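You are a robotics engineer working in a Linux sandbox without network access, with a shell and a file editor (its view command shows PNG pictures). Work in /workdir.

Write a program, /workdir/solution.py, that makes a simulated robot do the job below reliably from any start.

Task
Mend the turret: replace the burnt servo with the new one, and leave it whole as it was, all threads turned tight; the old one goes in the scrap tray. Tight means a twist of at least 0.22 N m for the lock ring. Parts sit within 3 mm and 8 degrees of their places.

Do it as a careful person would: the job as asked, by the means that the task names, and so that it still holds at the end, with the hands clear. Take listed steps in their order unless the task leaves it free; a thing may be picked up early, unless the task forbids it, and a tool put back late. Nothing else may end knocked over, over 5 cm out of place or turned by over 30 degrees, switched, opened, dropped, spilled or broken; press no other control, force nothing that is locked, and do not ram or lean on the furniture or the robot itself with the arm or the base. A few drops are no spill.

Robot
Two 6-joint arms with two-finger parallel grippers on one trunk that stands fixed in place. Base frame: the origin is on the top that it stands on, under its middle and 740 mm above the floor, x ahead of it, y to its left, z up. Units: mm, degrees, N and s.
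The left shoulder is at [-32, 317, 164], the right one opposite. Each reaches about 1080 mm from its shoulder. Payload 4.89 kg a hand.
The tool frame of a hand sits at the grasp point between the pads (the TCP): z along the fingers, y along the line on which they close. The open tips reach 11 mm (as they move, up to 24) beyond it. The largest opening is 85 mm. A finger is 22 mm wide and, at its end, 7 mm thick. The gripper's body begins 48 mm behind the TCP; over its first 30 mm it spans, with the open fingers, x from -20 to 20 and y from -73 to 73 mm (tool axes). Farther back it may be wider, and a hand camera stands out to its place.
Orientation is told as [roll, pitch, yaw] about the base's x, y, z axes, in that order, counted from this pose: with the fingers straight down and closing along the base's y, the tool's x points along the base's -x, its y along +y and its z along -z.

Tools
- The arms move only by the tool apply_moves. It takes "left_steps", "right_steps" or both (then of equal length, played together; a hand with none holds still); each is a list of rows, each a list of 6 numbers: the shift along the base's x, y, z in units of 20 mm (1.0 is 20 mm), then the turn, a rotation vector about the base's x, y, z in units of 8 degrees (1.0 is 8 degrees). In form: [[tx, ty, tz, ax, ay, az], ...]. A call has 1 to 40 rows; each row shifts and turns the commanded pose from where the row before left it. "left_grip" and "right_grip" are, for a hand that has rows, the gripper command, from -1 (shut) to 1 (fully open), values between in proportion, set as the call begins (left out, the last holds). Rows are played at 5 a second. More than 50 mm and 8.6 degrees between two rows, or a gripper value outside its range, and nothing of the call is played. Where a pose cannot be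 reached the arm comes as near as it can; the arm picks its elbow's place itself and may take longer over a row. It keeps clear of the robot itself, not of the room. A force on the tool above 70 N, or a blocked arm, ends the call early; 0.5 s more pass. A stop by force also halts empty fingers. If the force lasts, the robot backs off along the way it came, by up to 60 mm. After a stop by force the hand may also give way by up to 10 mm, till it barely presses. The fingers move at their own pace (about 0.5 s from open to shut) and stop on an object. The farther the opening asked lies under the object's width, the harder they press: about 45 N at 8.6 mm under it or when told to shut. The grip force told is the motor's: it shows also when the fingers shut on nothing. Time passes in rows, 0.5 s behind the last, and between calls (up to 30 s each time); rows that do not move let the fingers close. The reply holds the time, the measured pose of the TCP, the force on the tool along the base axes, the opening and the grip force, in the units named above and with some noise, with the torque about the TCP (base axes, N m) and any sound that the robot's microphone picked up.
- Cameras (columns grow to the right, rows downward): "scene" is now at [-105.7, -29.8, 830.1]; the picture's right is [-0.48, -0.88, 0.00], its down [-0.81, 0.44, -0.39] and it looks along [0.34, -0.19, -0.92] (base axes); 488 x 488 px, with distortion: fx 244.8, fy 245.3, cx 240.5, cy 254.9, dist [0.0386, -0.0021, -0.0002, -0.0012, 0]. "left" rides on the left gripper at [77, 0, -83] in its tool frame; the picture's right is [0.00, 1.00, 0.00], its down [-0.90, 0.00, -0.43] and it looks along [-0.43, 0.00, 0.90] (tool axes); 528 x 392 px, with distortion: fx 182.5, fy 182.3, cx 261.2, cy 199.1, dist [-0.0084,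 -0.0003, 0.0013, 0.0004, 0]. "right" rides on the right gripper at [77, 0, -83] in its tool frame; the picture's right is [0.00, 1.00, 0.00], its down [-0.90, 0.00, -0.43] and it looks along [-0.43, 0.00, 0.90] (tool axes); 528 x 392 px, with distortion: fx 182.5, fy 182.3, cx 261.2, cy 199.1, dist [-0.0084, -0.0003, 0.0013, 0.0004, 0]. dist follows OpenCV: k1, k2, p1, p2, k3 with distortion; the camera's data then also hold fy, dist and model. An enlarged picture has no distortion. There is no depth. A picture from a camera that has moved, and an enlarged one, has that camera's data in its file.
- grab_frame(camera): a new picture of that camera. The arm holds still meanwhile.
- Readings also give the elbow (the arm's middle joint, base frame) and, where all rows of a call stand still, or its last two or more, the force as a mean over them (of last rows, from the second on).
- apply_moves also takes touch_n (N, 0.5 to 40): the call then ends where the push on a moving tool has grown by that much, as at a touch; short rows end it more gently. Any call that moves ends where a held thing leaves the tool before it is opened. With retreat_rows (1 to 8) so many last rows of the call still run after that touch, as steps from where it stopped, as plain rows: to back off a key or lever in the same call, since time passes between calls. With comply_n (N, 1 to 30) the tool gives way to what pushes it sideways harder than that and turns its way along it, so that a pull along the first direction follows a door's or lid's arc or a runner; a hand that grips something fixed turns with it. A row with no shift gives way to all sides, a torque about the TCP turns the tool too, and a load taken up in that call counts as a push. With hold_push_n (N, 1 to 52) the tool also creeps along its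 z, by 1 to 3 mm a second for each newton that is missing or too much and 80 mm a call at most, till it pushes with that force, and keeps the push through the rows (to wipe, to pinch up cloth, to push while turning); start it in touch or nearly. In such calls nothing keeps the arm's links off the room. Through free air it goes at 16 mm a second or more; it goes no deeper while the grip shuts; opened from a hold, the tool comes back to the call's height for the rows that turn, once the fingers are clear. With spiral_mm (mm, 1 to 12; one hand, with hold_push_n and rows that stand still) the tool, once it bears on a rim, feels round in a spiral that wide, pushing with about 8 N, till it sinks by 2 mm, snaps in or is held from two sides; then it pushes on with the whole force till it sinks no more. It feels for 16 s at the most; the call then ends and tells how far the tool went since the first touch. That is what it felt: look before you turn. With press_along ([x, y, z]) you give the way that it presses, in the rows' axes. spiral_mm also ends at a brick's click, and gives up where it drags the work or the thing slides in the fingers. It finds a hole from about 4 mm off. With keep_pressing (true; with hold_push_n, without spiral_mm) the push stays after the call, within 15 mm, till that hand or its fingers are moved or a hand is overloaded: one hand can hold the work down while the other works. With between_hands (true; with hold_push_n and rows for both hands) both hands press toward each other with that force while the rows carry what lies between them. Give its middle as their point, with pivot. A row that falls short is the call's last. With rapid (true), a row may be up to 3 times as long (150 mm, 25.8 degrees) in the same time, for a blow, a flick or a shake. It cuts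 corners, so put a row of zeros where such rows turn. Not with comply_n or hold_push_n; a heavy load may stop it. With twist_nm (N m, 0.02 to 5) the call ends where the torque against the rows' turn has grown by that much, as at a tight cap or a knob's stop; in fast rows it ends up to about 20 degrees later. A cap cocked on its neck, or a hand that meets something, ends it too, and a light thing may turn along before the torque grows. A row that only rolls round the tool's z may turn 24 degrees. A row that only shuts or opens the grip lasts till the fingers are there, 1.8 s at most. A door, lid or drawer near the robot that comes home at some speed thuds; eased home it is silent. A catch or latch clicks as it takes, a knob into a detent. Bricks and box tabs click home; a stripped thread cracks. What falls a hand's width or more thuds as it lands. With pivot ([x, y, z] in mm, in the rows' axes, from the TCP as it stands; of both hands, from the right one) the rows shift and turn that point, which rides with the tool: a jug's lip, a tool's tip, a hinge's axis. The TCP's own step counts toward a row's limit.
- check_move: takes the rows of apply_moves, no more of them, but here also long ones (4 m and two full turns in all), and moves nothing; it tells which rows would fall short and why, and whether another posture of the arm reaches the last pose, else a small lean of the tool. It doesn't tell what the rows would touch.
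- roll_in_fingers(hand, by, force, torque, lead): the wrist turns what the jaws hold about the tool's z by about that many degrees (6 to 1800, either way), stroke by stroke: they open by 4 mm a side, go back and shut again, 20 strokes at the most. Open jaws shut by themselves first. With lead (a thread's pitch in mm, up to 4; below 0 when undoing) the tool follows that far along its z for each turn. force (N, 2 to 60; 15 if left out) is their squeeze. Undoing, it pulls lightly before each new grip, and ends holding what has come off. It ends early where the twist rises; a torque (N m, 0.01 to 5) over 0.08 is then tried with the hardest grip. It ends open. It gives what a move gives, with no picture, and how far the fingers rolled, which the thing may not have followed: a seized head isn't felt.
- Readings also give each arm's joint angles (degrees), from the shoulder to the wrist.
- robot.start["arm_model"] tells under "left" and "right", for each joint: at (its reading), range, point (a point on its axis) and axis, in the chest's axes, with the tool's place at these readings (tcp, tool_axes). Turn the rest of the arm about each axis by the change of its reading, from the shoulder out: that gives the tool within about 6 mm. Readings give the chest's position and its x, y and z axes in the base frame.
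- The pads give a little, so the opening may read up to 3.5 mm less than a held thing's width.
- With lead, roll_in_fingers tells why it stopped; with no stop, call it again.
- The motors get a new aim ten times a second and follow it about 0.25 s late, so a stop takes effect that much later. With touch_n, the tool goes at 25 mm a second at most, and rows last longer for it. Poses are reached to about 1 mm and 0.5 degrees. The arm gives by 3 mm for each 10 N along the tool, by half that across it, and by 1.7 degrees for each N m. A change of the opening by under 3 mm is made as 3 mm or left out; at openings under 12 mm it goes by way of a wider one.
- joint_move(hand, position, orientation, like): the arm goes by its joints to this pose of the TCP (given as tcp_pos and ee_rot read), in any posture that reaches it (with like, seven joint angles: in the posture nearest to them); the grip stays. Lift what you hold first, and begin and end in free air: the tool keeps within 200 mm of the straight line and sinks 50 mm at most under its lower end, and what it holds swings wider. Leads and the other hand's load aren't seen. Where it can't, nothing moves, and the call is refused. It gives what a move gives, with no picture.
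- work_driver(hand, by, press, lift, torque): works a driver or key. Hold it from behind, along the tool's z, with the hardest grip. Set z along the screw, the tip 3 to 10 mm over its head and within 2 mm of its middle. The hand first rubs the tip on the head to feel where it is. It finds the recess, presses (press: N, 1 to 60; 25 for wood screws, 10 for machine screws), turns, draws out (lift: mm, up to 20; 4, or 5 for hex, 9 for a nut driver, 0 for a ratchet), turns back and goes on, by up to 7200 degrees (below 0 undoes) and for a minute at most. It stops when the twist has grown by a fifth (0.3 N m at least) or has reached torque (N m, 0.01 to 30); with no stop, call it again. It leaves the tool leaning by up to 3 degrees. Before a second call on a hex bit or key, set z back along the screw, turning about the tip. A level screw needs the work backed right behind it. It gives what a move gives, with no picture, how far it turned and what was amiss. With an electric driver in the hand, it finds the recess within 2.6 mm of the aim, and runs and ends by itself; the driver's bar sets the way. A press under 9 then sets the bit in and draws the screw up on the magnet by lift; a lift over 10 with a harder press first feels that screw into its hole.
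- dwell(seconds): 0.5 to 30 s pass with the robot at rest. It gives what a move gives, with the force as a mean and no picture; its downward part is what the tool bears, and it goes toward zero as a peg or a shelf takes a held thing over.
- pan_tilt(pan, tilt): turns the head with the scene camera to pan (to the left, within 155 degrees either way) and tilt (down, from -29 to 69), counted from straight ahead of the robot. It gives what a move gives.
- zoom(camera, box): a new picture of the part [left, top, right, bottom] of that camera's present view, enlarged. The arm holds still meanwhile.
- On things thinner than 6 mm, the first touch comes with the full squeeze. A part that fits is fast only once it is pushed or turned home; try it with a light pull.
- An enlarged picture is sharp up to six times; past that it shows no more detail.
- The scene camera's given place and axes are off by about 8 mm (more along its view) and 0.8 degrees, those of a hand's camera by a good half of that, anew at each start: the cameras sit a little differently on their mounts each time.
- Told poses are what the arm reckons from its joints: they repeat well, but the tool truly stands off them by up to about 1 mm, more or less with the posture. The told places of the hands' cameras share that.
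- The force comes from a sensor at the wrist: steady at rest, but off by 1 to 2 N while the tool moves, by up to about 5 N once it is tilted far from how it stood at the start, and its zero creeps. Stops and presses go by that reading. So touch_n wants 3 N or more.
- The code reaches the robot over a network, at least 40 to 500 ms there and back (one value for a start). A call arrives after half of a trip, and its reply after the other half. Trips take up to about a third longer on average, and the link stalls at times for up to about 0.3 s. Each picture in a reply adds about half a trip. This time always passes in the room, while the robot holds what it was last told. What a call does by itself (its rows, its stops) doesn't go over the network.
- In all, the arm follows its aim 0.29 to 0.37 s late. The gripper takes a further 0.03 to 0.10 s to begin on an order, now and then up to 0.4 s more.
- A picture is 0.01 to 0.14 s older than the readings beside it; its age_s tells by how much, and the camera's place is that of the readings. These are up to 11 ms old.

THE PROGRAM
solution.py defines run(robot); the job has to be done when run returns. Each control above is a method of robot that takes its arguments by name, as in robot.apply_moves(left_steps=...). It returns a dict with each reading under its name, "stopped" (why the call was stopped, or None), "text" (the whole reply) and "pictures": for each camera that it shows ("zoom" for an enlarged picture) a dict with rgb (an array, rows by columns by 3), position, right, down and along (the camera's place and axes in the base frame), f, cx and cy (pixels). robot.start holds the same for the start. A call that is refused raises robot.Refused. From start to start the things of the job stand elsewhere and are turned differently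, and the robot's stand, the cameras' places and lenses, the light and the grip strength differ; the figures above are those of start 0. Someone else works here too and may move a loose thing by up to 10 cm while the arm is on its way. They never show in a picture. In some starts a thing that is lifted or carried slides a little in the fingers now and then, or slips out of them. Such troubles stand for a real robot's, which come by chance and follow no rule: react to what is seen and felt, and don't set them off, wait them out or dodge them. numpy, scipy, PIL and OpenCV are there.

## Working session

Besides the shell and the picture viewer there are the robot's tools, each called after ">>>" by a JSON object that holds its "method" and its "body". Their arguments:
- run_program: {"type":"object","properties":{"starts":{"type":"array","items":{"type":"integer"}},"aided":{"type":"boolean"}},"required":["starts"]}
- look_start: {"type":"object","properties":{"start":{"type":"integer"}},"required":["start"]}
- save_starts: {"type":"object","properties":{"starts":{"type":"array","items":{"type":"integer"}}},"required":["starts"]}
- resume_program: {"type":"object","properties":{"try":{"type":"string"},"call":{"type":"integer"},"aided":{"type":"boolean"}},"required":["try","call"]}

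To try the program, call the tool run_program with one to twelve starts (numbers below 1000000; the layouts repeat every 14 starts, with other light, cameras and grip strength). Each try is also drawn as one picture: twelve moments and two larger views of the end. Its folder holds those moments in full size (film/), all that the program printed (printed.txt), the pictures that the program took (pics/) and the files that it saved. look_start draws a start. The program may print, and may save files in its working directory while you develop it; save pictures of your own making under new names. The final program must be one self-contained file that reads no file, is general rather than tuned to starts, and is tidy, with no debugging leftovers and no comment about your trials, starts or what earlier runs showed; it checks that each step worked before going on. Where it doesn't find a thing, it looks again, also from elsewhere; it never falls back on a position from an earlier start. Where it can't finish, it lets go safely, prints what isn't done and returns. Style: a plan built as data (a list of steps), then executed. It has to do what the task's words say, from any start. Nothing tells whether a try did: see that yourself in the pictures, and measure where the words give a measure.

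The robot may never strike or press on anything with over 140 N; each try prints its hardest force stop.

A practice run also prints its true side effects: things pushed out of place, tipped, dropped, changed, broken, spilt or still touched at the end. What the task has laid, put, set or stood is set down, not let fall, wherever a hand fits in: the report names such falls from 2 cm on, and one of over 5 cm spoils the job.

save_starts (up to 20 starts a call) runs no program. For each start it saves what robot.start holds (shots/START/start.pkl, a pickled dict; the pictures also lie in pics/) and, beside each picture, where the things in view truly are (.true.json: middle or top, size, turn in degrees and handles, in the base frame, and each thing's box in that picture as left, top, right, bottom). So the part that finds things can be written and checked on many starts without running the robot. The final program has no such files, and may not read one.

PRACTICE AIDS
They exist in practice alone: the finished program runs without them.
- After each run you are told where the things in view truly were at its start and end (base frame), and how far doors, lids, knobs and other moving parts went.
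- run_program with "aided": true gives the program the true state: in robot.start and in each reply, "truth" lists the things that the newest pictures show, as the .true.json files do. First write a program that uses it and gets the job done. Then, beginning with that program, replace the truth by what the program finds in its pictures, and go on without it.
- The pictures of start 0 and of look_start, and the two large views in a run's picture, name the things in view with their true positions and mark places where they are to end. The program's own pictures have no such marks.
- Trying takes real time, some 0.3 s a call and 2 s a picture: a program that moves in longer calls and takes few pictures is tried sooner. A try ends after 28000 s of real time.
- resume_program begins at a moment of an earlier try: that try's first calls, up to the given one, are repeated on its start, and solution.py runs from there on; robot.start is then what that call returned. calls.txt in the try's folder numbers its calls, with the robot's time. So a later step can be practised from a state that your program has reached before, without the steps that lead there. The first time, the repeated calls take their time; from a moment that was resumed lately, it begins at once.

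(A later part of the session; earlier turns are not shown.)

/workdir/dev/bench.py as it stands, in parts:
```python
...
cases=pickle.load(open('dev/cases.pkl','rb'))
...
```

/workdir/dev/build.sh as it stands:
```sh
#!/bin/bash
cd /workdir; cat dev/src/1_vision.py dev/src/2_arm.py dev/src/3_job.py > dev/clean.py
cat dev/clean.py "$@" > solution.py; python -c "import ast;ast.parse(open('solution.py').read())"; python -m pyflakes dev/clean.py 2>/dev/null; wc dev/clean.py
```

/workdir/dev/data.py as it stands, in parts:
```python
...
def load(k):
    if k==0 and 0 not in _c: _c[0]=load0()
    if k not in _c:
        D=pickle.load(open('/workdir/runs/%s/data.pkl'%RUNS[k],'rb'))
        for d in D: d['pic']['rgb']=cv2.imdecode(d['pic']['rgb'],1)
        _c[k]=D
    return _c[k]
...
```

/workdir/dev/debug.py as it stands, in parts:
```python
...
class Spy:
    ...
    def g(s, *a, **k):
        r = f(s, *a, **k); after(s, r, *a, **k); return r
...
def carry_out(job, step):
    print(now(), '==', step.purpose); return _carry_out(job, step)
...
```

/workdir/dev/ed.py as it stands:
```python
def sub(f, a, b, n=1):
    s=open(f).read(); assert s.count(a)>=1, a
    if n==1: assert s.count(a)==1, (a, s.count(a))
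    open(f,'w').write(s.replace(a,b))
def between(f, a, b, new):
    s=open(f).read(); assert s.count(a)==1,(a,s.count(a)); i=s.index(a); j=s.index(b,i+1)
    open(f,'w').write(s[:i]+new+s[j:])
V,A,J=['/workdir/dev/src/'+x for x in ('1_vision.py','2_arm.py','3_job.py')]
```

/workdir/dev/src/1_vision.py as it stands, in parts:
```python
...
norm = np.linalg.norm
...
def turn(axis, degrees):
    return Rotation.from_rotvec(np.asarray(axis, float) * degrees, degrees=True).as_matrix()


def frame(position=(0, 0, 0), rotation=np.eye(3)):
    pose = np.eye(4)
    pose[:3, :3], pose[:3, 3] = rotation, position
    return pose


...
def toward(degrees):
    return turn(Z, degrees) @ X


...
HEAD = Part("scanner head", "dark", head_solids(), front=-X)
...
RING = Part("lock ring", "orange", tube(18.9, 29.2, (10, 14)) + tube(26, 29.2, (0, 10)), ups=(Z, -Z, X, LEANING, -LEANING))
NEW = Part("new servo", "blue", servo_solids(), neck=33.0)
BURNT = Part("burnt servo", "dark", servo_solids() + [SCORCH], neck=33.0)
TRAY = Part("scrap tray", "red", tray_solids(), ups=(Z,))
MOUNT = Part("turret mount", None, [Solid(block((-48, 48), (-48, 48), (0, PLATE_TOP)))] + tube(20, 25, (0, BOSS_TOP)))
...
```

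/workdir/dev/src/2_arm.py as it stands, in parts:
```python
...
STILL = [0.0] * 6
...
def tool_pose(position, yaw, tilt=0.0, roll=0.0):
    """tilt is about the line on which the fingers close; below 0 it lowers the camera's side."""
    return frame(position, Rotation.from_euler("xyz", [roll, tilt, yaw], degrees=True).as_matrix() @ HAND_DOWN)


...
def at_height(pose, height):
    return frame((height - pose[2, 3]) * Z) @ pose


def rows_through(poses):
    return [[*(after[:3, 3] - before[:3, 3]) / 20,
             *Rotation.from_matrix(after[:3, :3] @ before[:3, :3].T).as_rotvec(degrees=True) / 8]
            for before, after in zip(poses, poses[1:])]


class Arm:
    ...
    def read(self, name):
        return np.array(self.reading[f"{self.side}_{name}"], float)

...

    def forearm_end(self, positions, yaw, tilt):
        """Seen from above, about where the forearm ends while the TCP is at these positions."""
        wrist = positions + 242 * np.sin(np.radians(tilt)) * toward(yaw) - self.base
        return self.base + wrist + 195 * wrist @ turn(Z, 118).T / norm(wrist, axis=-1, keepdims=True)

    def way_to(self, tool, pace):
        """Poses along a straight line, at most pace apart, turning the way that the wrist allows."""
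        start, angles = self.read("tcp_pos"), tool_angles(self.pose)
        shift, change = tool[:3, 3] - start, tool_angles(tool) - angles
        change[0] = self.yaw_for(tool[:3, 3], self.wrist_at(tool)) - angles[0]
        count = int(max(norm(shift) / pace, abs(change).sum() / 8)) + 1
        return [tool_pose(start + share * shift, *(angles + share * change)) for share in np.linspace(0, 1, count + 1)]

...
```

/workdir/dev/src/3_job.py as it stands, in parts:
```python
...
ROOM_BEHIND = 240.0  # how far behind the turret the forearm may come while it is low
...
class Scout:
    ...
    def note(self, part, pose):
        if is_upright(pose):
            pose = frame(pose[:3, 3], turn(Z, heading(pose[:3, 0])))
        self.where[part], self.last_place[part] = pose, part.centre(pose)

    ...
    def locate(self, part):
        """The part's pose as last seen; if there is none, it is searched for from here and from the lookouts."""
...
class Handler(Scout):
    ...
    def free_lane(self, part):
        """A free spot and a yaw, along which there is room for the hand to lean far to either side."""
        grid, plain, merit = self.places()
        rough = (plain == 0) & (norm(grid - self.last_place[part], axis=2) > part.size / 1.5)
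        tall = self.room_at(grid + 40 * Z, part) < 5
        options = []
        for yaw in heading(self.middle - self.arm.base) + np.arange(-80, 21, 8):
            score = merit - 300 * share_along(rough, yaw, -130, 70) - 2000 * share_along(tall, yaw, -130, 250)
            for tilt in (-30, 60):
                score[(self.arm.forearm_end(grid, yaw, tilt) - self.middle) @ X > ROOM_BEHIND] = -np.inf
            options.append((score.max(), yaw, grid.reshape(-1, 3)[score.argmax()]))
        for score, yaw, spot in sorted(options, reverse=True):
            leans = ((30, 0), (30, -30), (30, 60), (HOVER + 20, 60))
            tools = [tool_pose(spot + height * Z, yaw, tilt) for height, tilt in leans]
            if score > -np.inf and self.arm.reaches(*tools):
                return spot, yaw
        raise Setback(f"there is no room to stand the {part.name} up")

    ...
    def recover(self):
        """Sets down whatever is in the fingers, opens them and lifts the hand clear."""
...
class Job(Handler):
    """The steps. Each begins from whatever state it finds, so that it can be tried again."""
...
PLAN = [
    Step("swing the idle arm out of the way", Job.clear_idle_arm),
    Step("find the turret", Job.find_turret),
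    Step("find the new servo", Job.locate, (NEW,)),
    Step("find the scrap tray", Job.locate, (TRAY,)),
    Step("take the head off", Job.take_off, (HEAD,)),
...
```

```bash
cd /workdir && time python dev/bench.py dev/src/1_vision.py multi | grep -v '^right' ; python - <<'E'
import pickle
c=pickle.load(open('/workdir/dev/cases.pkl','rb'))
print([(x['n'],x['t']['tilt']) for x in c if x['run']=='027_start18' and x['name']=='lock ring'])
E
grep -v "sight\|still" runs/027_start2/printed.txt | cut -c1-220 | sed -n 1,90p
```

```text
weak 025_start11 124 burnt servo q 0.60 tilt 91 true 90 err 1.4  3.4s
weak 026_start0 63 burnt servo q 0.57 tilt 89 true 90 err 1.4  1.9s
weak 027_start17 53 burnt servo q 0.55 tilt 90 true 90 err 1.4  1.5s
weak 027_start17 60 burnt servo q 0.54 tilt 90 true 90 err 1.3  1.5s
[(('burnt servo', 'right'), 14), (('burnt servo', 'weak'), 4), (('lock ring', 'right'), 32), (('new servo', 'right'), 23), (('scanner head', 'right'), 36)]
Counter({'right': 105, 'weak': 4}) mean time 1.7
[(34, 0), (36, 0), (39, 0), (47, 0), (50, 35), (53, 35), (56, 35), (58, 35), (61, 35), (64, 35), (66, 35), (68, 35), (71, 35), (73, 35), (76, 35), (79, 35), (81, 35), (83, 35), (86, 35), (88, 35), (91, 35), (94, 35), (96, 35), (98, 35), (101, 35), (103, 35), (106, 35), (109, 35), (111, 35), (113, 35), (116, 35), (118, 35), (121, 35), (124, 35)]
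    0 == swing the idle arm out of the way
    0 == find the turret
   32 == find the new servo
   47   EXAM [13, 14] #14 q[0.92] new servo [ 364.8 -399.2   23.4] yaw 76 up [0. 0. 1.] err [-0.2 -0.2 -0.6] tyaw 76.0 ttilt 0
   47 == find the scrap tray
   53 == take the head off
   55   spot [ 358.6 -305.2    0. ]
   69  PICK #21 q[0.83, 0.91] scanner head [0. 0.] w 48.1 err [-1.   0.   0.5] tyaw -90.0 ttilt 0
   84 == unscrew the lock ring
   88   spot [ 146.6 -161.2    0. ]
  111   stroke False wrist 140.3 z 59.6 pull 6.1 twist 0.00 F [ 0.9 -0.7 -5.7] [235.0, -305.0, 44.0]
  134   stroke False wrist 139.9 z 61.0 pull 6.8 twist -0.05 F [ 0.2 -0.4 -6.4] [235.0, -305.0, 46.0]
  154   stroke False wrist 139.9 z 62.8 pull 6.6 twist -0.05 F [-0.5 -0.2 -6.5] [235.0, -305.0, 48.0]
  174   stroke False wrist 140.1 z 67.5 pull 0.7 twist -0.02 F [ 0.1 -0.1 -0.5] [235.0, -305.0, 53.0]
  183 !! DROP lock ring 9 of 10 tcp [ 147.1 -161.8  105.1] -> [154.0, -182.0, 7.0] yaw -121.0 tilt 0
unscrew the lock ring: the part slipped out of the fingers
  208   EXAM [28, 29, 30] #30 q[0.94] lock ring [ 153.7 -181.4    5.9] yaw 0 up [0. 0. 1.] err [-0.3  0.6 -1.1] tyaw -121.0 ttilt 0
  208 == put the burnt servo in the scrap tray
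  222  PICK #30 q[0.94] burnt servo [-90.   0.] w 15.9 err [ 0.2 -0.2  0.5] tyaw -90.0 ttilt 0
  237 == put the new servo in
  250  PICK #34 q[0.92, 0.84] new servo [-103.5    0. ] w 15.9 err [ 0.2 -0.7 -0.7] tyaw 76.0 ttilt 1
  258 !! DROP new servo 5 of 25 tcp [ 323.4 -369.8  111.3] -> [338.0, -380.0, 24.0] yaw 116.0 tilt 0
put the new servo in: the part slipped out of the fingers
  280   EXAM [39, 40, 41] #41 q[0.92] new servo [ 337.8 -380.    22.8] yaw 116 up [0. 0. 1.] err [-0.2 -0.  -1.2] tyaw 116.0 ttilt 0
  299  PICK #43 q[0.94, 0.87] new servo [-64.   0.] w 15.9 err [-0.5 -0.4 -0.6] tyaw 116.0 ttilt 1
  307   inhand #44 q[0.75, 0.75, 0.76] [ 0.3 -0.  26.4] err [-0.4 -0.1 -0.8] tyaw -90.0 ttilt 2
  318   inserted gap -0.7 [-0.2 -0.1  1.8] [235.0, -305.0, 45.0]
  324  SEATED #46 q[0.79, 0.8, 0.79, 0.47, 0.46, 0.48] [ 0.5 -0.2 -0.1] err [ 0.1 -0.5  0.4] tyaw -90.0 ttilt 0
  324 == screw the lock ring on tight
  344  PICK #48 q[0.85, 0.84] lock ring [-150.    0.] w 58.8 err [ 0.3  0.3 -0.3] tyaw -122.0 ttilt 0
  356 !! DROP lock ring 21 of 29 tcp [ 221.7 -285.4  103.4] -> [122.0, -272.0, 8.0] yaw -126.0 tilt 2
screw the lock ring on tight: the part slipped out of the fingers
  376   EXAM [53, 54] #54 q[0.98] lock ring [ 122.1 -272.4    7.2] yaw -2 up [0. 0. 1.] err [ 0.1 -0.4 -0.8] tyaw -126.0 ttilt 2
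  391  PICK #56 q[0.85, 0.84] lock ring [-90.   0.] w 58.8 err [0.2 0.1 0.1] tyaw -126.0 ttilt 2
  399   inhand #57 q[0.8, 0.79, 0.8] [-0.6  0.1 14.9] err [-0.2 -0.5 -0.2] tyaw 38.0 ttilt 1
  411   inserted gap 0.5 [0.  0.8 1.6] [235.0, -305.0, 50.0]
  418   stroke False wrist -139.5 z 63.4 pull -5.2 twist -0.01 F [3.2 3.4 5.4] [235.0, -305.0, 48.0]
  438   stroke False wrist -139.8 z 60.7 pull -3.5 twist 0.05 F [ 3.3 -0.9  4.3] [235.0, -305.0, 46.0]
  458   stroke False wrist -140.4 z 58.9 pull -2.7 twist 0.00 F [ 2.5 -0.4  3. ] [235.0, -305.0, 44.0]
  477   stroke True wrist -93.0 z 57.8 pull 0.1 twist -0.16 F [-0.6 -0.6  0.6] [235.0, -305.0, 43.0]
0.23 0.23 0.25 0.27 0.30 0.30 0.31 0.30 0.30 0.29 0.52 
  508  SEATED #59 q[0.84, 0.83, 0.82, 0.84, 0.83, 0.82] [0.  0.2 0.2] err [-0.4  0.   0.3] tyaw 38.0 ttilt 0
  508 == put the head back on
  523  PICK #61 q[0.86, 0.96] scanner head [0.1 0. ] w 48.1 err [-0.6  0.3 -0.2] tyaw -90.0 ttilt 0
  532 !! DROP scanner head 5 of 7 tcp [ 234.7 -313.2  112.8] -> [295.0, -303.0, 21.0] yaw -96.0 tilt 103
put the head back on: the part slipped out of the fingers
  590   EXAM [72, 73, 74] #74 q[0.81] scanner head [ 294.4 -303.3   18.3] yaw 180 up [-1.  -0.  -0.2] err [-0.2 -0.3 -1.1] tyaw -96.0 ttilt 103
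  597   lane (array([ 138.6, -129.2,    0. ]), np.float64(-124.47256356772408))
  613  PICK #77 q[0.79, 0.61] scanner head [-5.7  0. ] w 48.1 err [ 0.  -0.6 -1.1] tyaw -96.0 ttilt 104
  648   EXAM [78, 79, 80] #80 q[0.89] scanner head [ 139.9 -128.3   11.9] yaw -123 up [-1. -0. -0.] err [-0.1  0.7 -1.4] tyaw -35.0 ttilt 90
  666  PICK #82 q[0.83, 0.78] scanner head [-124.5  -30. ] w 48.1 err [-0.1 -0.2 -1.2] tyaw -35.0 ttilt 90
put the head back on: the place for the scanner head is out of reach
  666   spot [ 146.6 -161.2    0. ]
  696   EXAM [83, 84, 85] #85 q[0.86] scanner head [ 146.7 -161.2   11.8] yaw -90 up [-1.  0. -0.] err [-0.3  0.8 -1.5] tyaw 0.0 ttilt 90
  704   lane (array([134.6, -69.2,   0. ]), np.float64(-100.47256356772408))
  721  PICK #88 q[0.82, 0.83] scanner head [90.2  0. ] w 48.1 err [-0.  -0.3 -1. ] tyaw 0.0 ttilt 90
  752   EXAM [89, 90] #90 q[0.85] scanner head [134.5 -70.   12.2] yaw -99 up [-1. -0. -0.] err [-0.5  0.  -1.1] tyaw -11.0 ttilt 90
  769  PICK #92 q[0.78, 0.76] scanner head [-100.7  -30. ] w 48.1 err [-0.1 -0.4 -1.1] tyaw -11.0 ttilt 90
put the head back on: the place for the scanner head is out of reach
  769   spot [ 362.6 -305.2    0. ]
  804   EXAM [93, 94, 95] #95 q[0.87] scanner head [ 361.5 -304.8   14. ] yaw 23 up [-1. -0. -0.] err [-0.5  0.2 -1.3] tyaw 90.0 ttilt 90
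  810   lane (array([ 138.6, -129.2,    0. ]), np.float64(-124.47256356772408))
  826  PICK #98 q[0.85, 0.92] scanner head [0.1 0. ] w 48.1 err [-0.4 -0.  -1. ] tyaw 90.0 ttilt 90
  861   EXAM [99, 100, 101] #101 q[0.89] scanner head [ 138.4 -129.4   11.5] yaw 28 up [-1.  0. -0.] err [-0.6 -0.4 -1.8] tyaw 145.0 ttilt 90
put the head back on: the fingers do not get down beside the scanner head
  903   EXAM [107, 108, 109] #109 q[0.89] scanner head [ 138.1 -129.3   11.6] yaw 33 up [-1.  0. -0.] err [-0.9 -0.3 -1.7] tyaw 145.0 ttilt 90
  910   lane (array([382.6, -93.2,   0. ]), np.float64(-100.47256356772408))
  925  PICK #112 q[0.85, 0.93] scanner head [55.2  0. ] w 48.1 err [-0.4 -0.9 -1.4] tyaw 145.0 ttilt 90
  951   EXAM [113, 114] #114 q[0.92] scanner head [382.8 -93.5  12.3] yaw 87 up [-1. -0. -0.] err [-0.2 -0.5 -1. ] tyaw 170.0 ttilt 90
  969  PICK #116 q[0.79, 0.8] scanner head [-100.1   60. ] w 48.1 err [-0.5  0.4 -0.5] tyaw 170.0 ttilt 90
 1001  PICK #119 q[0.72, 0.87] scanner head [79.7  0. ] w 48.1 err [-0.2  0.3 -0. ] tyaw 170.0 ttilt 0
 1011   inhand #120 q[0.88, 0.88, 0.89] [-0.2 -0.1 12.7] err [-0.1  0.6 -0.2] tyaw -90.0 ttilt 1
 1021   inserted gap -0.1 [1.  0.6 0.9] [233.0, -313.0, 75.0]
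 1027  SEATED #122 q[0.84, 0.84, 0.84, 0.46, 0.46, 0.45] [-1.9 -0.  -0.2] err [-1.8 -0.1 -0.2] tyaw -90.0 ttilt 0
 1035 == draw the hand back
The turret is mended.
real 1326  1037
real	1m35.725s
user	3m8.331s
sys	0m0.843s
```

```bash
cd /workdir && ls runs/027_start2; grep -n "" runs/027_start2/calls.txt | awk 'length<400' | grep -n -i "66[0-9]\.\|76[0-9]\." | head -20; grep -n "STOP" runs/027_start2/printed.txt | cut -c1-400
```

```text
calls.txt
film
film.png
log.pkl
pics
printed.txt
solution.py
393:393:393 660.7 s apply_moves
394:394:394 663.3 s apply_moves
395:395:395 664.3 s apply_moves
396:396:396 664.4 s zoom
397:397:397 666.4 s apply_moves
398:398:398 666.5 s check_move
399:399:399 667.4 s check_move
400:400:400 667.5 s check_move
401:401:401 667.6 s check_move
402:402:402 667.7 s check_move
403:403:403 669.9 s apply_moves
451:451:451 760.3 s apply_moves
452:452:452 760.4 s zoom
453:453:453 761.9 s apply_moves
454:454:454 763.8 s apply_moves
455:455:455 766.4 s apply_moves
456:456:456 767.3 s apply_moves
457:457:457 767.4 s zoom
458:458:458 769.4 s apply_moves
459:459:459 769.5 s check_move
```

```bash
cd /workdir && cat > dev/probe2.py <<'E'

def run(robot):
    arm = Arm(robot, "left") if 'arm_model' in robot.start else None
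    r = robot.apply_moves(left_steps=[STILL])
    pose = tool_pose(r['left_tcp_pos'], *r['left_ee_rot'][::-1]); print(r['left_tcp_pos'], r['left_ee_rot'], r['left_joint angles'])
    yaw = r['left_ee_rot'][2]
    for off in (-20, 0, 10, 20, 30):
        for h in (15, 30, 90):
            t = tool_pose(np.array([138.6, -129.2, h]) + off * toward(yaw), yaw, 60)
            up = at_height(t, 90); mid = tool_pose((pose[:3, 3] + up[:3, 3]) / 2, yaw, 15)
            print(off, h, robot.check_move(left_steps=rows_through([pose, mid, up, t]))['text'][:300].replace('\n', ' | '))
E
dev/build.sh dev/probe2.py
```

```text
 1362  7819 66228 dev/clean.py
```

>>> {"method": "resume_program", "body": {"try": "027_start2", "call": 397}}

```text
start 2: the program ran to its end; ended at 669 s after 16 calls; force stops 0; side effects: turret head is still touched; picture: runs/028_start2/film.png
truly, at the start (base frame, mm): new servo middle [365.0, -399.0, 24.0], turned 76.0 degrees; scanner head middle [233.0, -313.0, 75.0], turned -90.0 degrees; lock ring middle [235.0, -305.0, 42.0], turned -90.0 degrees; burnt servo middle [235.0, -305.0, 44.0], turned -90.0 degrees; scrap tray top [263.0, -137.0, 4.0], turned -76.0 degrees; leaflet middle [547.0, -387.0, 133.0], turned -83.0 degrees; red-topped wall middle [372.0, 104.0, 23.0], turned -90.0 degrees; red-topped wall middle [326.0, 104.0, 23.0], turned -90.0 degrees; red scrap tray middle [263.0, -137.0, 13.0], turned -76.0 degrees; green-topped wall middle [280.0, 104.0, 23.0], turned -90.0 degrees; red-topped wall middle [234.0, 104.0, 23.0], turned -90.0 degrees; red-topped wall middle [188.0, 104.0, 23.0], turned -90.0 degrees
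truly, at the end (base frame, mm): new servo middle [235.0, -305.0, 44.0], turned -90.0 degrees; scanner head middle [140.0, -129.0, 15.0], turned -35.0 degrees; lock ring middle [235.0, -305.0, 42.0], turned 38.0 degrees; burnt servo middle [261.0, -140.0, 26.0], turned -166.0 degrees; scrap tray top [263.0, -137.0, 4.0], turned -76.0 degrees; red scrap tray middle [263.0, -137.0, 13.0], turned -76.0 degrees; red-topped wall middle [188.0, 104.0, 23.0], turned -90.0 degrees; red-topped wall middle [234.0, 104.0, 23.0], turned -90.0 degrees; green-topped wall middle [280.0, 104.0, 23.0], turned -90.0 degrees; red-topped wall middle [326.0, 104.0, 23.0], turned -90.0 degrees; red-topped wall middle [372.0, 104.0, 23.0], turned -90.0 degrees
[143.2, -124.4, 26.5] [-0.1, -29.9, -124.5] [54.6, 22.0, 0.0, 128.4, 161.6, 62.1, -67.1]
-20 15 every row is in reach
-20 30 every row is in reach
-20 90 every row is in reach
0 15 left hand would fall short: row 3 (row 3: the arm would meet the other arm; short by 31.0 mm and 0.0 degrees; no clear posture reaches the last pose from here; it does with the tool turned by [-4.0, -6.0, -13.0] degrees about the base axes)
0 30 left hand would fall short: row 3 (row 3: the arm would meet the other arm; short by 16.0 mm and 0.0 degrees; no clear posture reaches the last pose from here; it does with the tool turned by [6.0, -10.0, -9.0] degrees about the base axes)
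0 90 every row is in reach
10 15 left hand would fall short: row 3 (row 3: the arm would meet the other arm; short by 41.0 mm and 0.0 degrees; no clear posture reaches the last pose from here; it does with the tool turned by [-4.0, -6.0, -13.0] degrees about the base axes)
10 30 left hand would fall short: row 3 (row 3: the arm would meet the other arm; short by 25.0 mm and 0.0 degrees; no clear posture reaches the last pose from here; it does with the tool turned by [6.0, -10.0, -9.0] degrees about the base axes)
10 90 every row is in reach
20 15 left hand would fall short: row 3 (row 3: the arm would meet the other arm; short by 50.0 mm and 0.0 degrees; no clear posture reaches the last pose from here; it does with the tool turned by [-4.0, -6.0, -13.0] degrees about the base axes)
20 30 left hand would fall short: row 3 (row 3: the arm would meet the other arm; short by 35.0 mm and 0.0 degrees; no clear posture reaches the last pose from here; it does with the tool turned by [-4.0, -6.0, -13.0] degrees about the base axes)
20 90 every row is in reach
30 15 left hand would fall short: row 3 (row 3: the arm would meet the other arm; short by 59.0 mm and 0.0 degrees; no clear posture reaches the last pose from here; it does with the tool turned by [-4.0, -6.0, -13.0] degrees about the base axes)
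30 30 left hand would fall short: row 3 (row 3: the arm would meet the other arm; short by 44.0 mm and 0.0 degrees; no clear posture reaches the last pose from here; it does with the tool turned by [-4.0, -6.0, -13.0] degrees about the base axes)
30 90 every row is in reach
```

```bash
cd /workdir && python - <<'E'
exec(open('dev/ed.py').read())
between(A,"    def forearm_end(self","    def way_to(",'''    def forearm(self, positions, yaw, tilt):
        """Seen from above, about where the wrist and the forearm's end are while the TCP is at these positions."""
        wrist = positions + 242 * np.sin(np.radians(tilt)) * toward(yaw)
        outward = (wrist - self.base) / norm(wrist - self.base, axis=-1, keepdims=True)
        return wrist, wrist + 195 * outward @ turn(Z, 118).T

''')
sub(J,'''                score[(self.arm.forearm_end(grid, yaw, tilt) - self.middle) @ X > ROOM_BEHIND] = -np.inf
''','''                wrist, end = self.arm.forearm(grid, yaw, tilt)
                score[((end - self.middle) @ X > ROOM_BEHIND) | (norm(wrist - self.idle_arm.base, axis=2) < 200)] = -np.inf
''')
E
dev/build.sh dev/debug.py dev/faults.py
```

```text
 1364  7838 66360 dev/clean.py
```

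>>> {"method": "run_program", "body": {"starts": [18,2], "aided": true}}

```text
start 18: the program ran to its end; ended at 757 s after 438 calls; force stops 0; side effects: none; picture: runs/029_start18/film.png
truly, at the start (base frame, mm): new servo middle [310.0, -339.0, 24.0], turned -151.0 degrees; scanner head middle [233.0, -313.0, 75.0], turned -90.0 degrees; lock ring middle [235.0, -305.0, 42.0], turned -90.0 degrees; burnt servo middle [235.0, -305.0, 44.0], turned -90.0 degrees; scrap tray top [219.0, -138.0, 4.0], turned -88.0 degrees; leaflet middle [567.0, -388.0, 133.0], turned -92.0 degrees; red-topped wall middle [372.0, 104.0, 23.0], turned -90.0 degrees; red-topped wall middle [326.0, 104.0, 23.0], turned -90.0 degrees; green-topped wall middle [280.0, 104.0, 23.0], turned -90.0 degrees; red scrap tray middle [219.0, -138.0, 13.0], turned -88.0 degrees; red-topped wall middle [234.0, 104.0, 23.0], turned -90.0 degrees; red-topped wall middle [188.0, 104.0, 23.0], turned -90.0 degrees
truly, at the end (base frame, mm): new servo middle [235.0, -305.0, 44.0], turned -91.0 degrees; scanner head middle [234.0, -313.0, 75.0], turned -90.0 degrees; lock ring middle [235.0, -305.0, 42.0], turned -41.0 degrees; burnt servo middle [218.0, -139.0, 26.0], turned -178.0 degrees; scrap tray top [219.0, -138.0, 4.0], turned -88.0 degrees; red scrap tray middle [219.0, -138.0, 13.0], turned -88.0 degrees; green-topped wall middle [280.0, 104.0, 23.0], turned -90.0 degrees; red-topped wall middle [234.0, 104.0, 23.0], turned -90.0 degrees; red-topped wall middle [326.0, 104.0, 23.0], turned -90.0 degrees; red-topped wall middle [188.0, 104.0, 23.0], turned -90.0 degrees; red-topped wall middle [372.0, 104.0, 23.0], turned -90.0 degrees; folded orange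 t-shirt middle [-80.0, -876.0, 52.0], turned 171.0 degrees; folded orange t-shirt middle [-74.0, -877.0, 31.0], turned 172.0 degrees; folded orange t-shirt middle [-72.0, -869.0, 10.0], turned 169.0 degrees; leaflet middle [567.0, -388.0, 133.0], turned -92.0 degrees
.2 -0.1  0.2] err [ 0.2 -0.1  0.3] tyaw -41.0 ttilt 0
  578 == put the head back on
  585   still #66 q[0.79] scanner head [ 341.9 -169.3   17. ] yaw 1 up [0. 0. 1.] err [ 0.2 -0.4  0. ] tyaw -89.0 ttilt 0
  596  PICK #67 q[0.79, 0.98] scanner head [1. 0.] w 48.0 err [0.1 0.6 0.4] tyaw -89.0 ttilt 0
  603 !! DROP scanner head 0 of 9 tcp [ 306.9 -217.1  113. ] -> [343.0, -215.0, 24.0] yaw 7.0 tilt 90
put the head back on: the part slipped out of the fingers
  607   sight #69 q[0.84] scanner head [ 345.2 -214.5   24.4] yaw 17 up [0. 1. 0.] err [ 0.6 -0.   0.4] tyaw 7.0 ttilt 90
  612   sight #71 q[0.76] scanner head [ 344.6 -214.3   24. ] yaw 18 up [0. 1. 0.] err [-0.   0.2 -0. ] tyaw 7.0 ttilt 90
  629   EXAM [72, 73, 74] #74 q[0.76] scanner head [ 345.  -215.2   23.7] yaw 17 up [-0.  1.  0.] err [ 0.4 -0.7 -0.3] tyaw 7.0 ttilt 90
  638   lane (array([ 367. , -120.9,    0. ]), np.float64(-100.4291414226215))
  644   still #76 q[0.61] scanner head [ 344.9 -215.2   23.4] yaw 17 up [-0.  1.  0.] err [ 0.2 -0.7 -0.6] tyaw 7.0 ttilt 90
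  654  PICK #77 q[0.67, 0.79] scanner head [17.1  0. ] w 34.0 err [-0.6 -0.4  0.4] tyaw 69.0 ttilt 90
  676   EXAM [78, 79] #79 q[0.78] scanner head [ 367.6 -121.2   24. ] yaw -10 up [0. 1. 0.] err [-0.1  0.1 -0. ] tyaw -83.0 ttilt 90
  687   still #80 q[0.7] scanner head [ 368.2 -121.5   24.8] yaw -10 up [0. 1. 0.] err [ 0.5 -0.2  0.8] tyaw -83.0 ttilt 90
  698  PICK #81 q[0.71, 0.73] scanner head [-100.2   59.9] w 29.2 err [ 0.3 -0.6  0.8] tyaw 174.0 ttilt 90
  713   still #82 q[0.94] scanner head [ 366.9 -122.6   16.7] yaw -10 up [0. 0. 1.] err [ 0.2 -0.4 -0.3] tyaw -100.0 ttilt 0
  720   still #83 q[0.78] scanner head [ 367.4 -122.2   16.8] yaw -10 up [0. 0. 1.] err [ 0.8  0.1 -0.2] tyaw -100.0 ttilt 0
  729  PICK #84 q[0.82, 0.99] scanner head [-9.6  0. ] w 48.0 err [ 0.6 -0.1  0.1] tyaw -100.0 ttilt 1
  736   inhand #85 q[0.99, 0.99, 0.19] [ 0.2  0.3 13.2] err [0.6 0.4 0.8] tyaw -90.0 ttilt 1
  743   inserted gap 0.0 [ 0.4 -0.5  1.2] [233.0, -313.0, 75.0]
  749  SEATED #87 q[0.87, 0.87, 0.15, 0.61, 0.6, 0.21] [0.2 0.3 0.7] err [-0.2  0.3  0.7] tyaw -90.0 ttilt 0
  749 == see that the burnt servo still lies in the tray
  754   still #88 q[0.99] scrap tray [ 219.3 -138.6   11.4] yaw 92 up [0. 0. 1.] err [ 0.3 -0.6 -1.6] tyaw -88.0 ttilt 0
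  754   still #89 q[0.99] burnt servo [ 218.8 -139.4   23.6] yaw -178 up [0. 0. 1.] err [ 0.8 -0.4 -2.4] tyaw -178.0 ttilt 0
  754 == draw the hand back
The turret is mended.
real 1070   756

start 2: the program ran to its end; ended at 877 s after 537 calls; force stops 0; side effects: none; picture: runs/029_start2/film.png
truly, at the start (base frame, mm): new servo middle [365.0, -399.0, 24.0], turned 76.0 degrees; scanner head middle [233.0, -313.0, 75.0], turned -90.0 degrees; lock ring middle [235.0, -305.0, 42.0], turned -90.0 degrees; burnt servo middle [235.0, -305.0, 44.0], turned -90.0 degrees; scrap tray top [263.0, -137.0, 4.0], turned -76.0 degrees; leaflet middle [547.0, -387.0, 133.0], turned -83.0 degrees; red-topped wall middle [372.0, 104.0, 23.0], turned -90.0 degrees; red-topped wall middle [326.0, 104.0, 23.0], turned -90.0 degrees; red scrap tray middle [263.0, -137.0, 13.0], turned -76.0 degrees; green-topped wall middle [280.0, 104.0, 23.0], turned -90.0 degrees; red-topped wall middle [234.0, 104.0, 23.0], turned -90.0 degrees; red-topped wall middle [188.0, 104.0, 23.0], turned -90.0 degrees
truly, at the end (base frame, mm): new servo middle [235.0, -305.0, 44.0], turned -90.0 degrees; scanner head middle [233.0, -314.0, 75.0], turned -90.0 degrees; lock ring middle [235.0, -305.0, 43.0], turned -102.0 degrees; burnt servo middle [263.0, -139.0, 26.0], turned -166.0 degrees; scrap tray top [263.0, -137.0, 4.0], turned -76.0 degrees; red scrap tray middle [263.0, -137.0, 13.0], turned -76.0 degrees; red-topped wall middle [326.0, 104.0, 23.0], turned -90.0 degrees; green-topped wall middle [280.0, 104.0, 23.0], turned -90.0 degrees; red-topped wall middle [372.0, 104.0, 23.0], turned -90.0 degrees; red-topped wall middle [234.0, 104.0,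 23.0], turned -90.0 degrees; red-topped wall middle [188.0, 104.0, 23.0], turned -90.0 degrees; leaflet middle [547.0, -387.0, 133.0], turned -83.0 degrees
t slipped out of the fingers
  700   sight #85 q[0.34, 0.59] scanner head none at [ 210.8 -337.2   15. ]
  700   sight #86 q[0.27, 0.0] scanner head none at [ 302.8 -313.2   15. ]
  700   sight #87 q[0.17, 0.25] scanner head none at [ 102.8 -389.2   15. ]
  700   sight #88 q[0.25, 0.37] scanner head none at [ 262.8 -129.2   15. ]
  700   sight #89 q[0.0, 0.0] scanner head none at [358.8  50.8  15. ]
  721   sight #91 q[0.64, 0.94] scanner head [ 298.3 -301.5   16. ] yaw -177 up [-1.  -0.  -0.3] err [ 1.8 -1.5 -2.3] tyaw -91.0 ttilt 103
  726   sight #93 q[0.62, 0.87] scanner head [ 297.4 -300.8   17.4] yaw -176 up [-1.  -0.  -0.2] err [ 0.8 -0.8 -0.9] tyaw -91.0 ttilt 103
  746   EXAM [94, 95, 96] #96 q[0.83] scanner head [ 297.1 -300.5   18.6] yaw 180 up [-1.  -0.  -0.2] err [ 0.6 -0.5  0.2] tyaw -91.0 ttilt 103
  753   lane (array([386.8, -81.2,   0. ]), np.float64(-100.4559422878578))
  758   still #98 q[0.95] scanner head [ 297.1 -300.4   18.3] yaw 180 up [-1.  -0.  -0.2] err [ 0.5 -0.4 -0.1] tyaw -91.0 ttilt 103
  766  PICK #99 q[0.75, 0.64] scanner head [-0.8  0. ] w 48.1 err [-0.5  0.3 -0.2] tyaw -90.0 ttilt 103
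  794   EXAM [100, 101] #101 q[0.93] scanner head [387.  -80.3  12.6] yaw -105 up [-1.  0. -0.] err [-0.   0.7 -0.7] tyaw -10.0 ttilt 90
  803   still #102 q[0.89] scanner head [387.2 -80.7  12. ] yaw -105 up [-1.  0. -0.] err [ 0.2  0.4 -1.3] tyaw -10.0 ttilt 90
  812  PICK #103 q[0.83, 0.96] scanner head [-100.2  -30. ] w 48.1 err [-0.5  0.4 -1. ] tyaw -10.0 ttilt 90
  826   still #104 q[0.75] scanner head [387.2 -81.4  17.1] yaw 80 up [0. 0. 1.] err [-0.1  0.9  0.1] tyaw -11.0 ttilt 0
  836   still #105 q[0.77] scanner head [386.4 -82.1  16.5] yaw 80 up [0. 0. 1.] err [-0.9  0.2 -0.5] tyaw -11.0 ttilt 0
  848  PICK #106 q[0.86, 0.93] scanner head [79.7  0. ] w 48.1 err [ 0.1  0.1 -0.3] tyaw -10.0 ttilt 1
  855   inhand #107 q[0.96, 0.96, 0.96] [-0.3  0.4 13.5] err [-0.6  0.3 -0. ] tyaw -90.0 ttilt 1
  865   inserted gap 0.1 [-0.1  1.2  1.4] [233.0, -314.0, 75.0]
  871  SEATED #109 q[0.85, 0.85, 0.14, 0.64, 0.64, 0.39] [-0.2 -0.1 -0. ] err [ 0.1  0.9 -0. ] tyaw -90.0 ttilt 0
  871 == see that the burnt servo still lies in the tray
  875   still #110 q[0.99] scrap tray [ 262.3 -137.7   10.9] yaw 104 up [0. 0. 1.] err [-0.7 -0.7 -2.1] tyaw -76.0 ttilt 0
  875   still #111 q[0.9] burnt servo [ 263.2 -138.8   24. ] yaw -165 up [0. 0. 1.] err [ 0.2  0.2 -2. ] tyaw -166.0 ttilt 0
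  875 == draw the hand back
The turret is mended.
real 1217   877
```

```bash
cd /workdir && grep "DROP\|PICK\|EXAM\|: \|STOP\|SOUND" runs/029_start18/printed.txt | cut -c1-200; awk 'length>122' dev/clean.py; python -m pyflakes dev/clean.py
```

```text
   59   EXAM [13, 14, 15] #15 q[0.91] new servo [ 310.  -339.1   24.1] yaw -151 up [0. 0. 1.] err [ 0.  -0.1  0.1] tyaw -151.0 ttilt 0
   86  PICK #24 q[0.85, 0.91] scanner head [0.5 0. ] w 48.0 err [-0.4 -0.2  0.3] tyaw -90.0 ttilt 0
   94 !! DROP scanner head 9 of 9 tcp [ 342.  -169.4  112.6] -> [340.0, -169.0, 17.0] yaw -89.0 tilt 0
take the head off: the part slipped out of the fingers
  120   EXAM [29, 30, 31] #31 q[0.82] scanner head [ 341.9 -169.    17.5] yaw 1 up [0. 0. 1.] err [ 0.2 -0.1  0.5] tyaw -89.0 ttilt 0
  224 !! DROP lock ring 6 of 10 tcp [ 365.2 -290.7  105.1] -> [338.0, -293.0, 9.0] yaw -104.0 tilt 0
unscrew the lock ring: the part slipped out of the fingers
  250   EXAM [37, 38, 39] #39 q[0.87] lock ring [ 338.3 -293.2    9.7] yaw -3 up [0. 0. 1.] err [ 0.3 -0.2  0.7] tyaw -104.0 ttilt 0
  267  PICK #39 q[0.87] burnt servo [-89.5   0. ] w 16.1 err [-0.   0.1  0.5] tyaw -90.0 ttilt 0
  301  PICK #43 q[0.7, 0.86] new servo [29.2  0. ] w 16.1 err [ 0.3 -0.4  0.1] tyaw -151.0 ttilt 1
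  342  PICK #48 q[0.94, 0.9] lock ring [-60.   0.] w 57.1 err [0.5 0.1 0.6] tyaw -105.0 ttilt 0
  351 !! DROP lock ring 6 of 17 tcp [ 284.  -299.6  105. ] -> [302.0, -301.0, 13.0] yaw -53.0 tilt 8
screw the lock ring on tight: the part slipped out of the fingers
  380   EXAM [53, 54, 55] #55 q[0.89] lock ring [ 301.8 -300.8   13.6] yaw -4 up [-0.1 -0.   1. ] err [-0.2  0.2  0.6] tyaw -53.0 ttilt 8
  404  PICK #58 q[0.81, 0.75] lock ring [2.9 0. ] w 58.8 err [-0.1  0.  -0.3] tyaw -53.0 ttilt 8
  429   EXAM [59, 60] #60 q[0.89] lock ring [391.3 -20.9   7. ] yaw -8 up [0. 0. 1.] err [-0.7  0.1 -0. ] tyaw -45.0 ttilt 0
  445  PICK #62 q[0.78, 0.88] lock ring [60.  0.] w 57.1 err [ 0.2 -0.2  0.1] tyaw -45.0 ttilt 0
  596  PICK #67 q[0.79, 0.98] scanner head [1. 0.] w 48.0 err [0.1 0.6 0.4] tyaw -89.0 ttilt 0
  603 !! DROP scanner head 0 of 9 tcp [ 306.9 -217.1  113. ] -> [343.0, -215.0, 24.0] yaw 7.0 tilt 90
put the head back on: the part slipped out of the fingers
  629   EXAM [72, 73, 74] #74 q[0.76] scanner head [ 345.  -215.2   23.7] yaw 17 up [-0.  1.  0.] err [ 0.4 -0.7 -0.3] tyaw 7.0 ttilt 90
  654  PICK #77 q[0.67, 0.79] scanner head [17.1  0. ] w 34.0 err [-0.6 -0.4  0.4] tyaw 69.0 ttilt 90
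  676   EXAM [78, 79] #79 q[0.78] scanner head [ 367.6 -121.2   24. ] yaw -10 up [0. 1. 0.] err [-0.1  0.1 -0. ] tyaw -83.0 ttilt 90
  698  PICK #81 q[0.71, 0.73] scanner head [-100.2   59.9] w 29.2 err [ 0.3 -0.6  0.8] tyaw 174.0 ttilt 90
  729  PICK #84 q[0.82, 0.99] scanner head [-9.6  0. ] w 48.0 err [ 0.6 -0.1  0.1] tyaw -100.0 ttilt 1
RING = Part("lock ring", "orange", tube(18.9, 29.2, (10, 14)) + tube(26, 29.2, (0, 10)), ups=(Z, -Z, X, LEANING, -LEANING))
            pose = self.confirm(part, itertools.chain([self.wide_view()], self.lookouts(self.middle)), places_in, levels_at)
                score[((end - self.middle) @ X > ROOM_BEHIND) | (norm(wrist - self.idle_arm.base, axis=2) < 200)] = -np.inf
python3.13: No module named pyflakes
```

View /workdir/runs/029_start18/film.png

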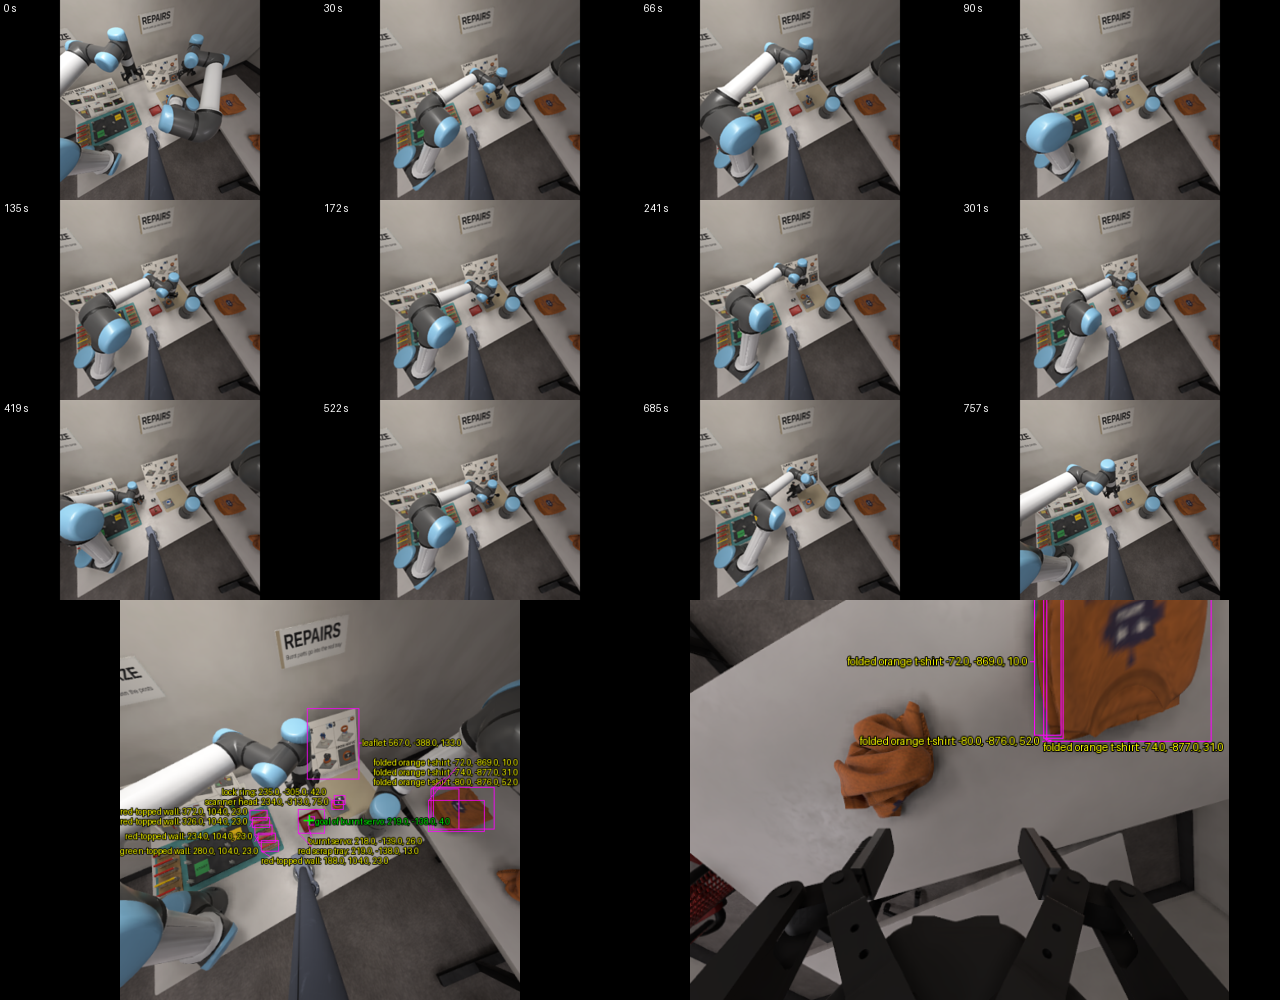

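```bash
cd /workdir && grep -n "DROP\|TURRET\|SEATED\|==" runs/027_start18/printed.txt | cut -c1-200; awk '$2>340 && $2<375' runs/027_start18/calls.txt | head -40; ls shots | head -30
```

```text
1:    0 == swing the idle arm out of the way
2:    0 == find the turret
5:   36 == find the new servo
9:   60 == find the scrap tray
13:   71 == take the head off
17:   97 !! DROP scanner head 10 of 10 tcp [ 346.4 -168.8  112.7] -> [350.0, -169.0, 17.0] yaw -86.0 tilt 0
22:  124 == unscrew the lock ring
28:  229 !! DROP lock ring 8 of 13 tcp [ 323.  -105.8  105.7] -> [298.0, -160.0, 7.0] yaw -99.0 tilt 0
33:  256 == put the burnt servo in the scrap tray
37:  290 == put the new servo in
42:  333  SEATED #46 q[0.91, 0.92, 0.92, 0.61, 0.62, 0.62] [ 0.4  0.4 -0.2] err [0.5 0.2 0.3] tyaw -90.0 ttilt 0
43:  333 == screw the lock ring on tight
46:  358 !! DROP lock ring 3 of 10 tcp [ 260.4 -246.9  104.2] -> [266.0, -192.0, 22.0] yaw -86.0 tilt 35
196 341.7 s apply_moves
197 343.6 s apply_moves
198 345.7 s apply_moves
199 346.8 s apply_moves
200 346.9 s zoom
201 349.3 s apply_moves
202 349.5 s check_move
203 352.4 s apply_moves
204 353.9 s apply_moves
205 355.5 s apply_moves
206 357.8 s apply_moves
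207 358.0 s grab_frame
208 359.2 s apply_moves
209 360.8 s apply_moves
210 362.3 s apply_moves
211 362.5 s grab_frame
212 362.9 s zoom
213 364.5 s zoom
214 365.8 s check_move
215 367.6 s apply_moves
216 369.9 s apply_moves
217 370.1 s grab_frame
218 370.5 s zoom
219 371.5 s zoom
220 373.1 s check_move
221 374.8 s apply_moves
0
1
10
11
12
13
2
3
4
5
6
7
8
9
```

```bash
cd /workdir && cat > dev/mkresume.py <<'E'
"""usage: mkresume.py RUN FIRST_STEP  -> dev/resume.py, a harness that goes on from a logged try"""
import sys,pickle,glob,numpy as np
run,first=sys.argv[1],int(sys.argv[2])
L=pickle.load(open(glob.glob('runs/%s*/log.pkl'%run)[0],'rb'))
S=pickle.load(open('shots/0/start.pkl','rb'))
T=L[8]['truth']
open('dev/resume.py','w').write('''
def _run(robot):
    class R:
        def __getattr__(s, n): return getattr(robot, n)
    r = R(); g = robot.grab_frame(camera='left')
    r.start = {**robot.start, **robot.apply_moves(left_steps=[STILL]), 'arm_model': %r, 'pictures': {'left': g['pictures']['left'], 'scene': dict(position=[235, -305, 800], along=[0, 0, -1])}}
    job = Job(r); job.mounting = np.array(%r); job.middle = np.array(%r) * [1., 1, 0]
    mount = frame(job.middle, turn(Z, -90))
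    job.seats = {HEAD: frame([*%r[:2], 58]) @ frame(1.7 * X), RING: frame(job.middle + 35.1 * Z), NEW: frame(22.5 * Z) @ mount}
    job.note(MOUNT, mount); job.arm.is_shut = True
    if %d > 7: job.note(NEW, job.seats[NEW])
    job.last_place[RING] = job.middle + 50 * Y
    job.recover()
    for part in (TRAY, HEAD, BURNT): job.locate(part)
    for step in PLAN[%d:]:
        if not carry_out(job, step): return print('FAILED')
    print('DONE')
'''%(S['arm_model'],L[-1]['mount'].tolist(),T['lock ring']['centre'],T['scanner head']['centre'],first,first))
E
python dev/mkresume.py 027_start18 8 && dev/build.sh dev/debug.py dev/resume.py
```

```text
 1364  7838 66360 dev/clean.py
```

>>> {"method": "resume_program", "body": {"try": "027_start18", "call": 208, "aided": true}}

```text
start 18: the program ran to its end; ended at 702 s after 195 calls; force stops 0; side effects: none; picture: runs/030_start18/film.png
truly, at the start (base frame, mm): new servo middle [310.0, -339.0, 24.0], turned -151.0 degrees; scanner head middle [233.0, -313.0, 75.0], turned -90.0 degrees; lock ring middle [235.0, -305.0, 42.0], turned -90.0 degrees; burnt servo middle [235.0, -305.0, 44.0], turned -90.0 degrees; scrap tray top [219.0, -138.0, 4.0], turned -88.0 degrees; leaflet middle [567.0, -388.0, 133.0], turned -92.0 degrees; red-topped wall middle [372.0, 104.0, 23.0], turned -90.0 degrees; red-topped wall middle [326.0, 104.0, 23.0], turned -90.0 degrees; green-topped wall middle [280.0, 104.0, 23.0], turned -90.0 degrees; red scrap tray middle [219.0, -138.0, 13.0], turned -88.0 degrees; red-topped wall middle [234.0, 104.0, 23.0], turned -90.0 degrees; red-topped wall middle [188.0, 104.0, 23.0], turned -90.0 degrees
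truly, at the end (base frame, mm): new servo middle [235.0, -305.0, 44.0], turned -90.0 degrees; scanner head middle [233.0, -314.0, 75.0], turned -90.0 degrees; lock ring middle [235.0, -305.0, 43.0], turned -136.0 degrees; burnt servo middle [218.0, -140.0, 26.0], turned -178.0 degrees; scrap tray top [219.0, -138.0, 4.0], turned -89.0 degrees; red scrap tray middle [219.0, -138.0, 13.0], turned -89.0 degrees; green-topped wall middle [280.0, 104.0, 23.0], turned -90.0 degrees; red-topped wall middle [234.0, 104.0, 23.0], turned -90.0 degrees; red-topped wall middle [326.0, 104.0, 23.0], turned -90.0 degrees; red-topped wall middle [188.0, 104.0, 23.0], turned -90.0 degrees; red-topped wall middle [372.0, 104.0, 23.0], turned -90.0 degrees; folded orange t-shirt middle [-80.0, -876.0, 52.0], turned 171.0 degrees; folded orange t-shirt middle [-74.0, -877.0, 31.0], turned 172.0 degrees; folded orange t-shirt middle [-72.0, -869.0, 10.0], turned 169.0 degrees; leaflet middle [567.0, -388.0, 133.0], turned -92.0 degrees
 -86.0 ttilt 35
  459   sight #36 q[0.82] lock ring [ 266.  -192.7   22.2] yaw 142 up [0.5 0.  0.8] err [-0.  -0.7  0.2] tyaw -86.0 ttilt 35
  476   EXAM [37, 38, 39] #39 q[0.79] lock ring [ 265.8 -192.5   22.9] yaw 149 up [ 0.6 -0.1  0.8] err [-0.2 -0.5  0.9] tyaw -86.0 ttilt 35
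  485   lane (array([391., -21.,   0.]), np.float64(-108.43136794377749))
  491   still #41 q[0.85] lock ring [ 265.9 -192.3   22.8] yaw 150 up [ 0.6 -0.1  0.8] err [-0.1 -0.3  0.8] tyaw -86.0 ttilt 35
  501  PICK #42 q[0.86, 0.92] lock ring [-39.   0.] w 57.1 err [-0.3  0.4 -0.2] tyaw -87.0 ttilt 36
  528   EXAM [43, 44] #44 q[0.91] lock ring [390.5 -22.8   6.8] yaw 1 up [0. 0. 1.] err [ 0.5  0.2 -0.2] tyaw -153.0 ttilt 0
  534   still #45 q[0.85] lock ring [390.4 -23.4   7.4] yaw 2 up [0. 0. 1.] err [ 0.4 -0.4  0.4] tyaw -153.0 ttilt 0
  544  PICK #46 q[0.84, 0.9] lock ring [60.  0.] w 58.8 err [-0.3 -0.5  0. ] tyaw -153.0 ttilt 0
  552   inhand #47 q[0.88, 0.88, 0.86] [-0.2  0.1 15.2] err [-0.4 -0.2 -0.5] tyaw -136.0 ttilt 0
  562   inserted gap 0.5 [ 0.1 -0.4  0.8] [235.0, -305.0, 50.0]
  569   stroke False wrist -136.3 z 63.6 pull -4.1 twist 0.06 F [ 2.7 -2.5  4.1] [235.0, -305.0, 48.0]
  590   stroke False wrist -140.4 z 60.4 pull -4.3 twist 0.06 F [0.1 1.4 4.1] [235.0, -305.0, 46.0]
  611   stroke False wrist -140.1 z 58.9 pull -4.5 twist 0.04 F [0.7 1.5 4. ] [235.0, -305.0, 44.0]
  631   stroke True wrist -97.4 z 57.2 pull 0.0 twist -0.27 F [ 0.1  0.3 -0.5] [235.0, -305.0, 43.0]
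0.25 0.27 0.30 0.28 0.29 0.28 0.28 0.61 
  659  SEATED #49 q[0.8, 0.81, 0.8, 0.8, 0.81, 0.8] [0.  0.2 0.8] err [0.  0.2 0.9] tyaw -136.0 ttilt 0
  659 == put the head back on
  664   still #50 q[0.81] scanner head [ 351.5 -168.9   17. ] yaw 4 up [0. 0. 1.] err [-0.2  0.  -0. ] tyaw -86.0 ttilt 0
  674  PICK #51 q[0.9, 0.97] scanner head [4. 0.] w 48.0 err [-0.3 -0.3  0.3] tyaw -86.0 ttilt 1
  680   inhand #52 q[0.99, 0.99, 0.98] [ 0.3  0.3 13.2] err [-0.2  0.6 -0.1] tyaw -90.0 ttilt 1
  688   inserted gap 0.2 [0.7 0.2 0.7] [233.0, -314.0, 75.0]
  695  SEATED #54 q[0.88, 0.88, 0.14, 0.6, 0.6, 0.54] [ 0.4 -0.5 -0. ] err [ 0.4  0.5 -0. ] tyaw -90.0 ttilt 0
  695 == see that the burnt servo still lies in the tray
  700   still #55 q[0.99] scrap tray [ 219.1 -138.8   11.4] yaw 92 up [0. 0. 1.] err [ 0.1 -0.8 -1.6] tyaw -89.0 ttilt 0
  700   still #56 q[0.99] burnt servo [ 218.4 -139.8   24.2] yaw -178 up [0. 0. 1.] err [ 0.4  0.2 -1.8] tyaw -178.0 ttilt 0
  700 == draw the hand back
DONE
real 441   702
```

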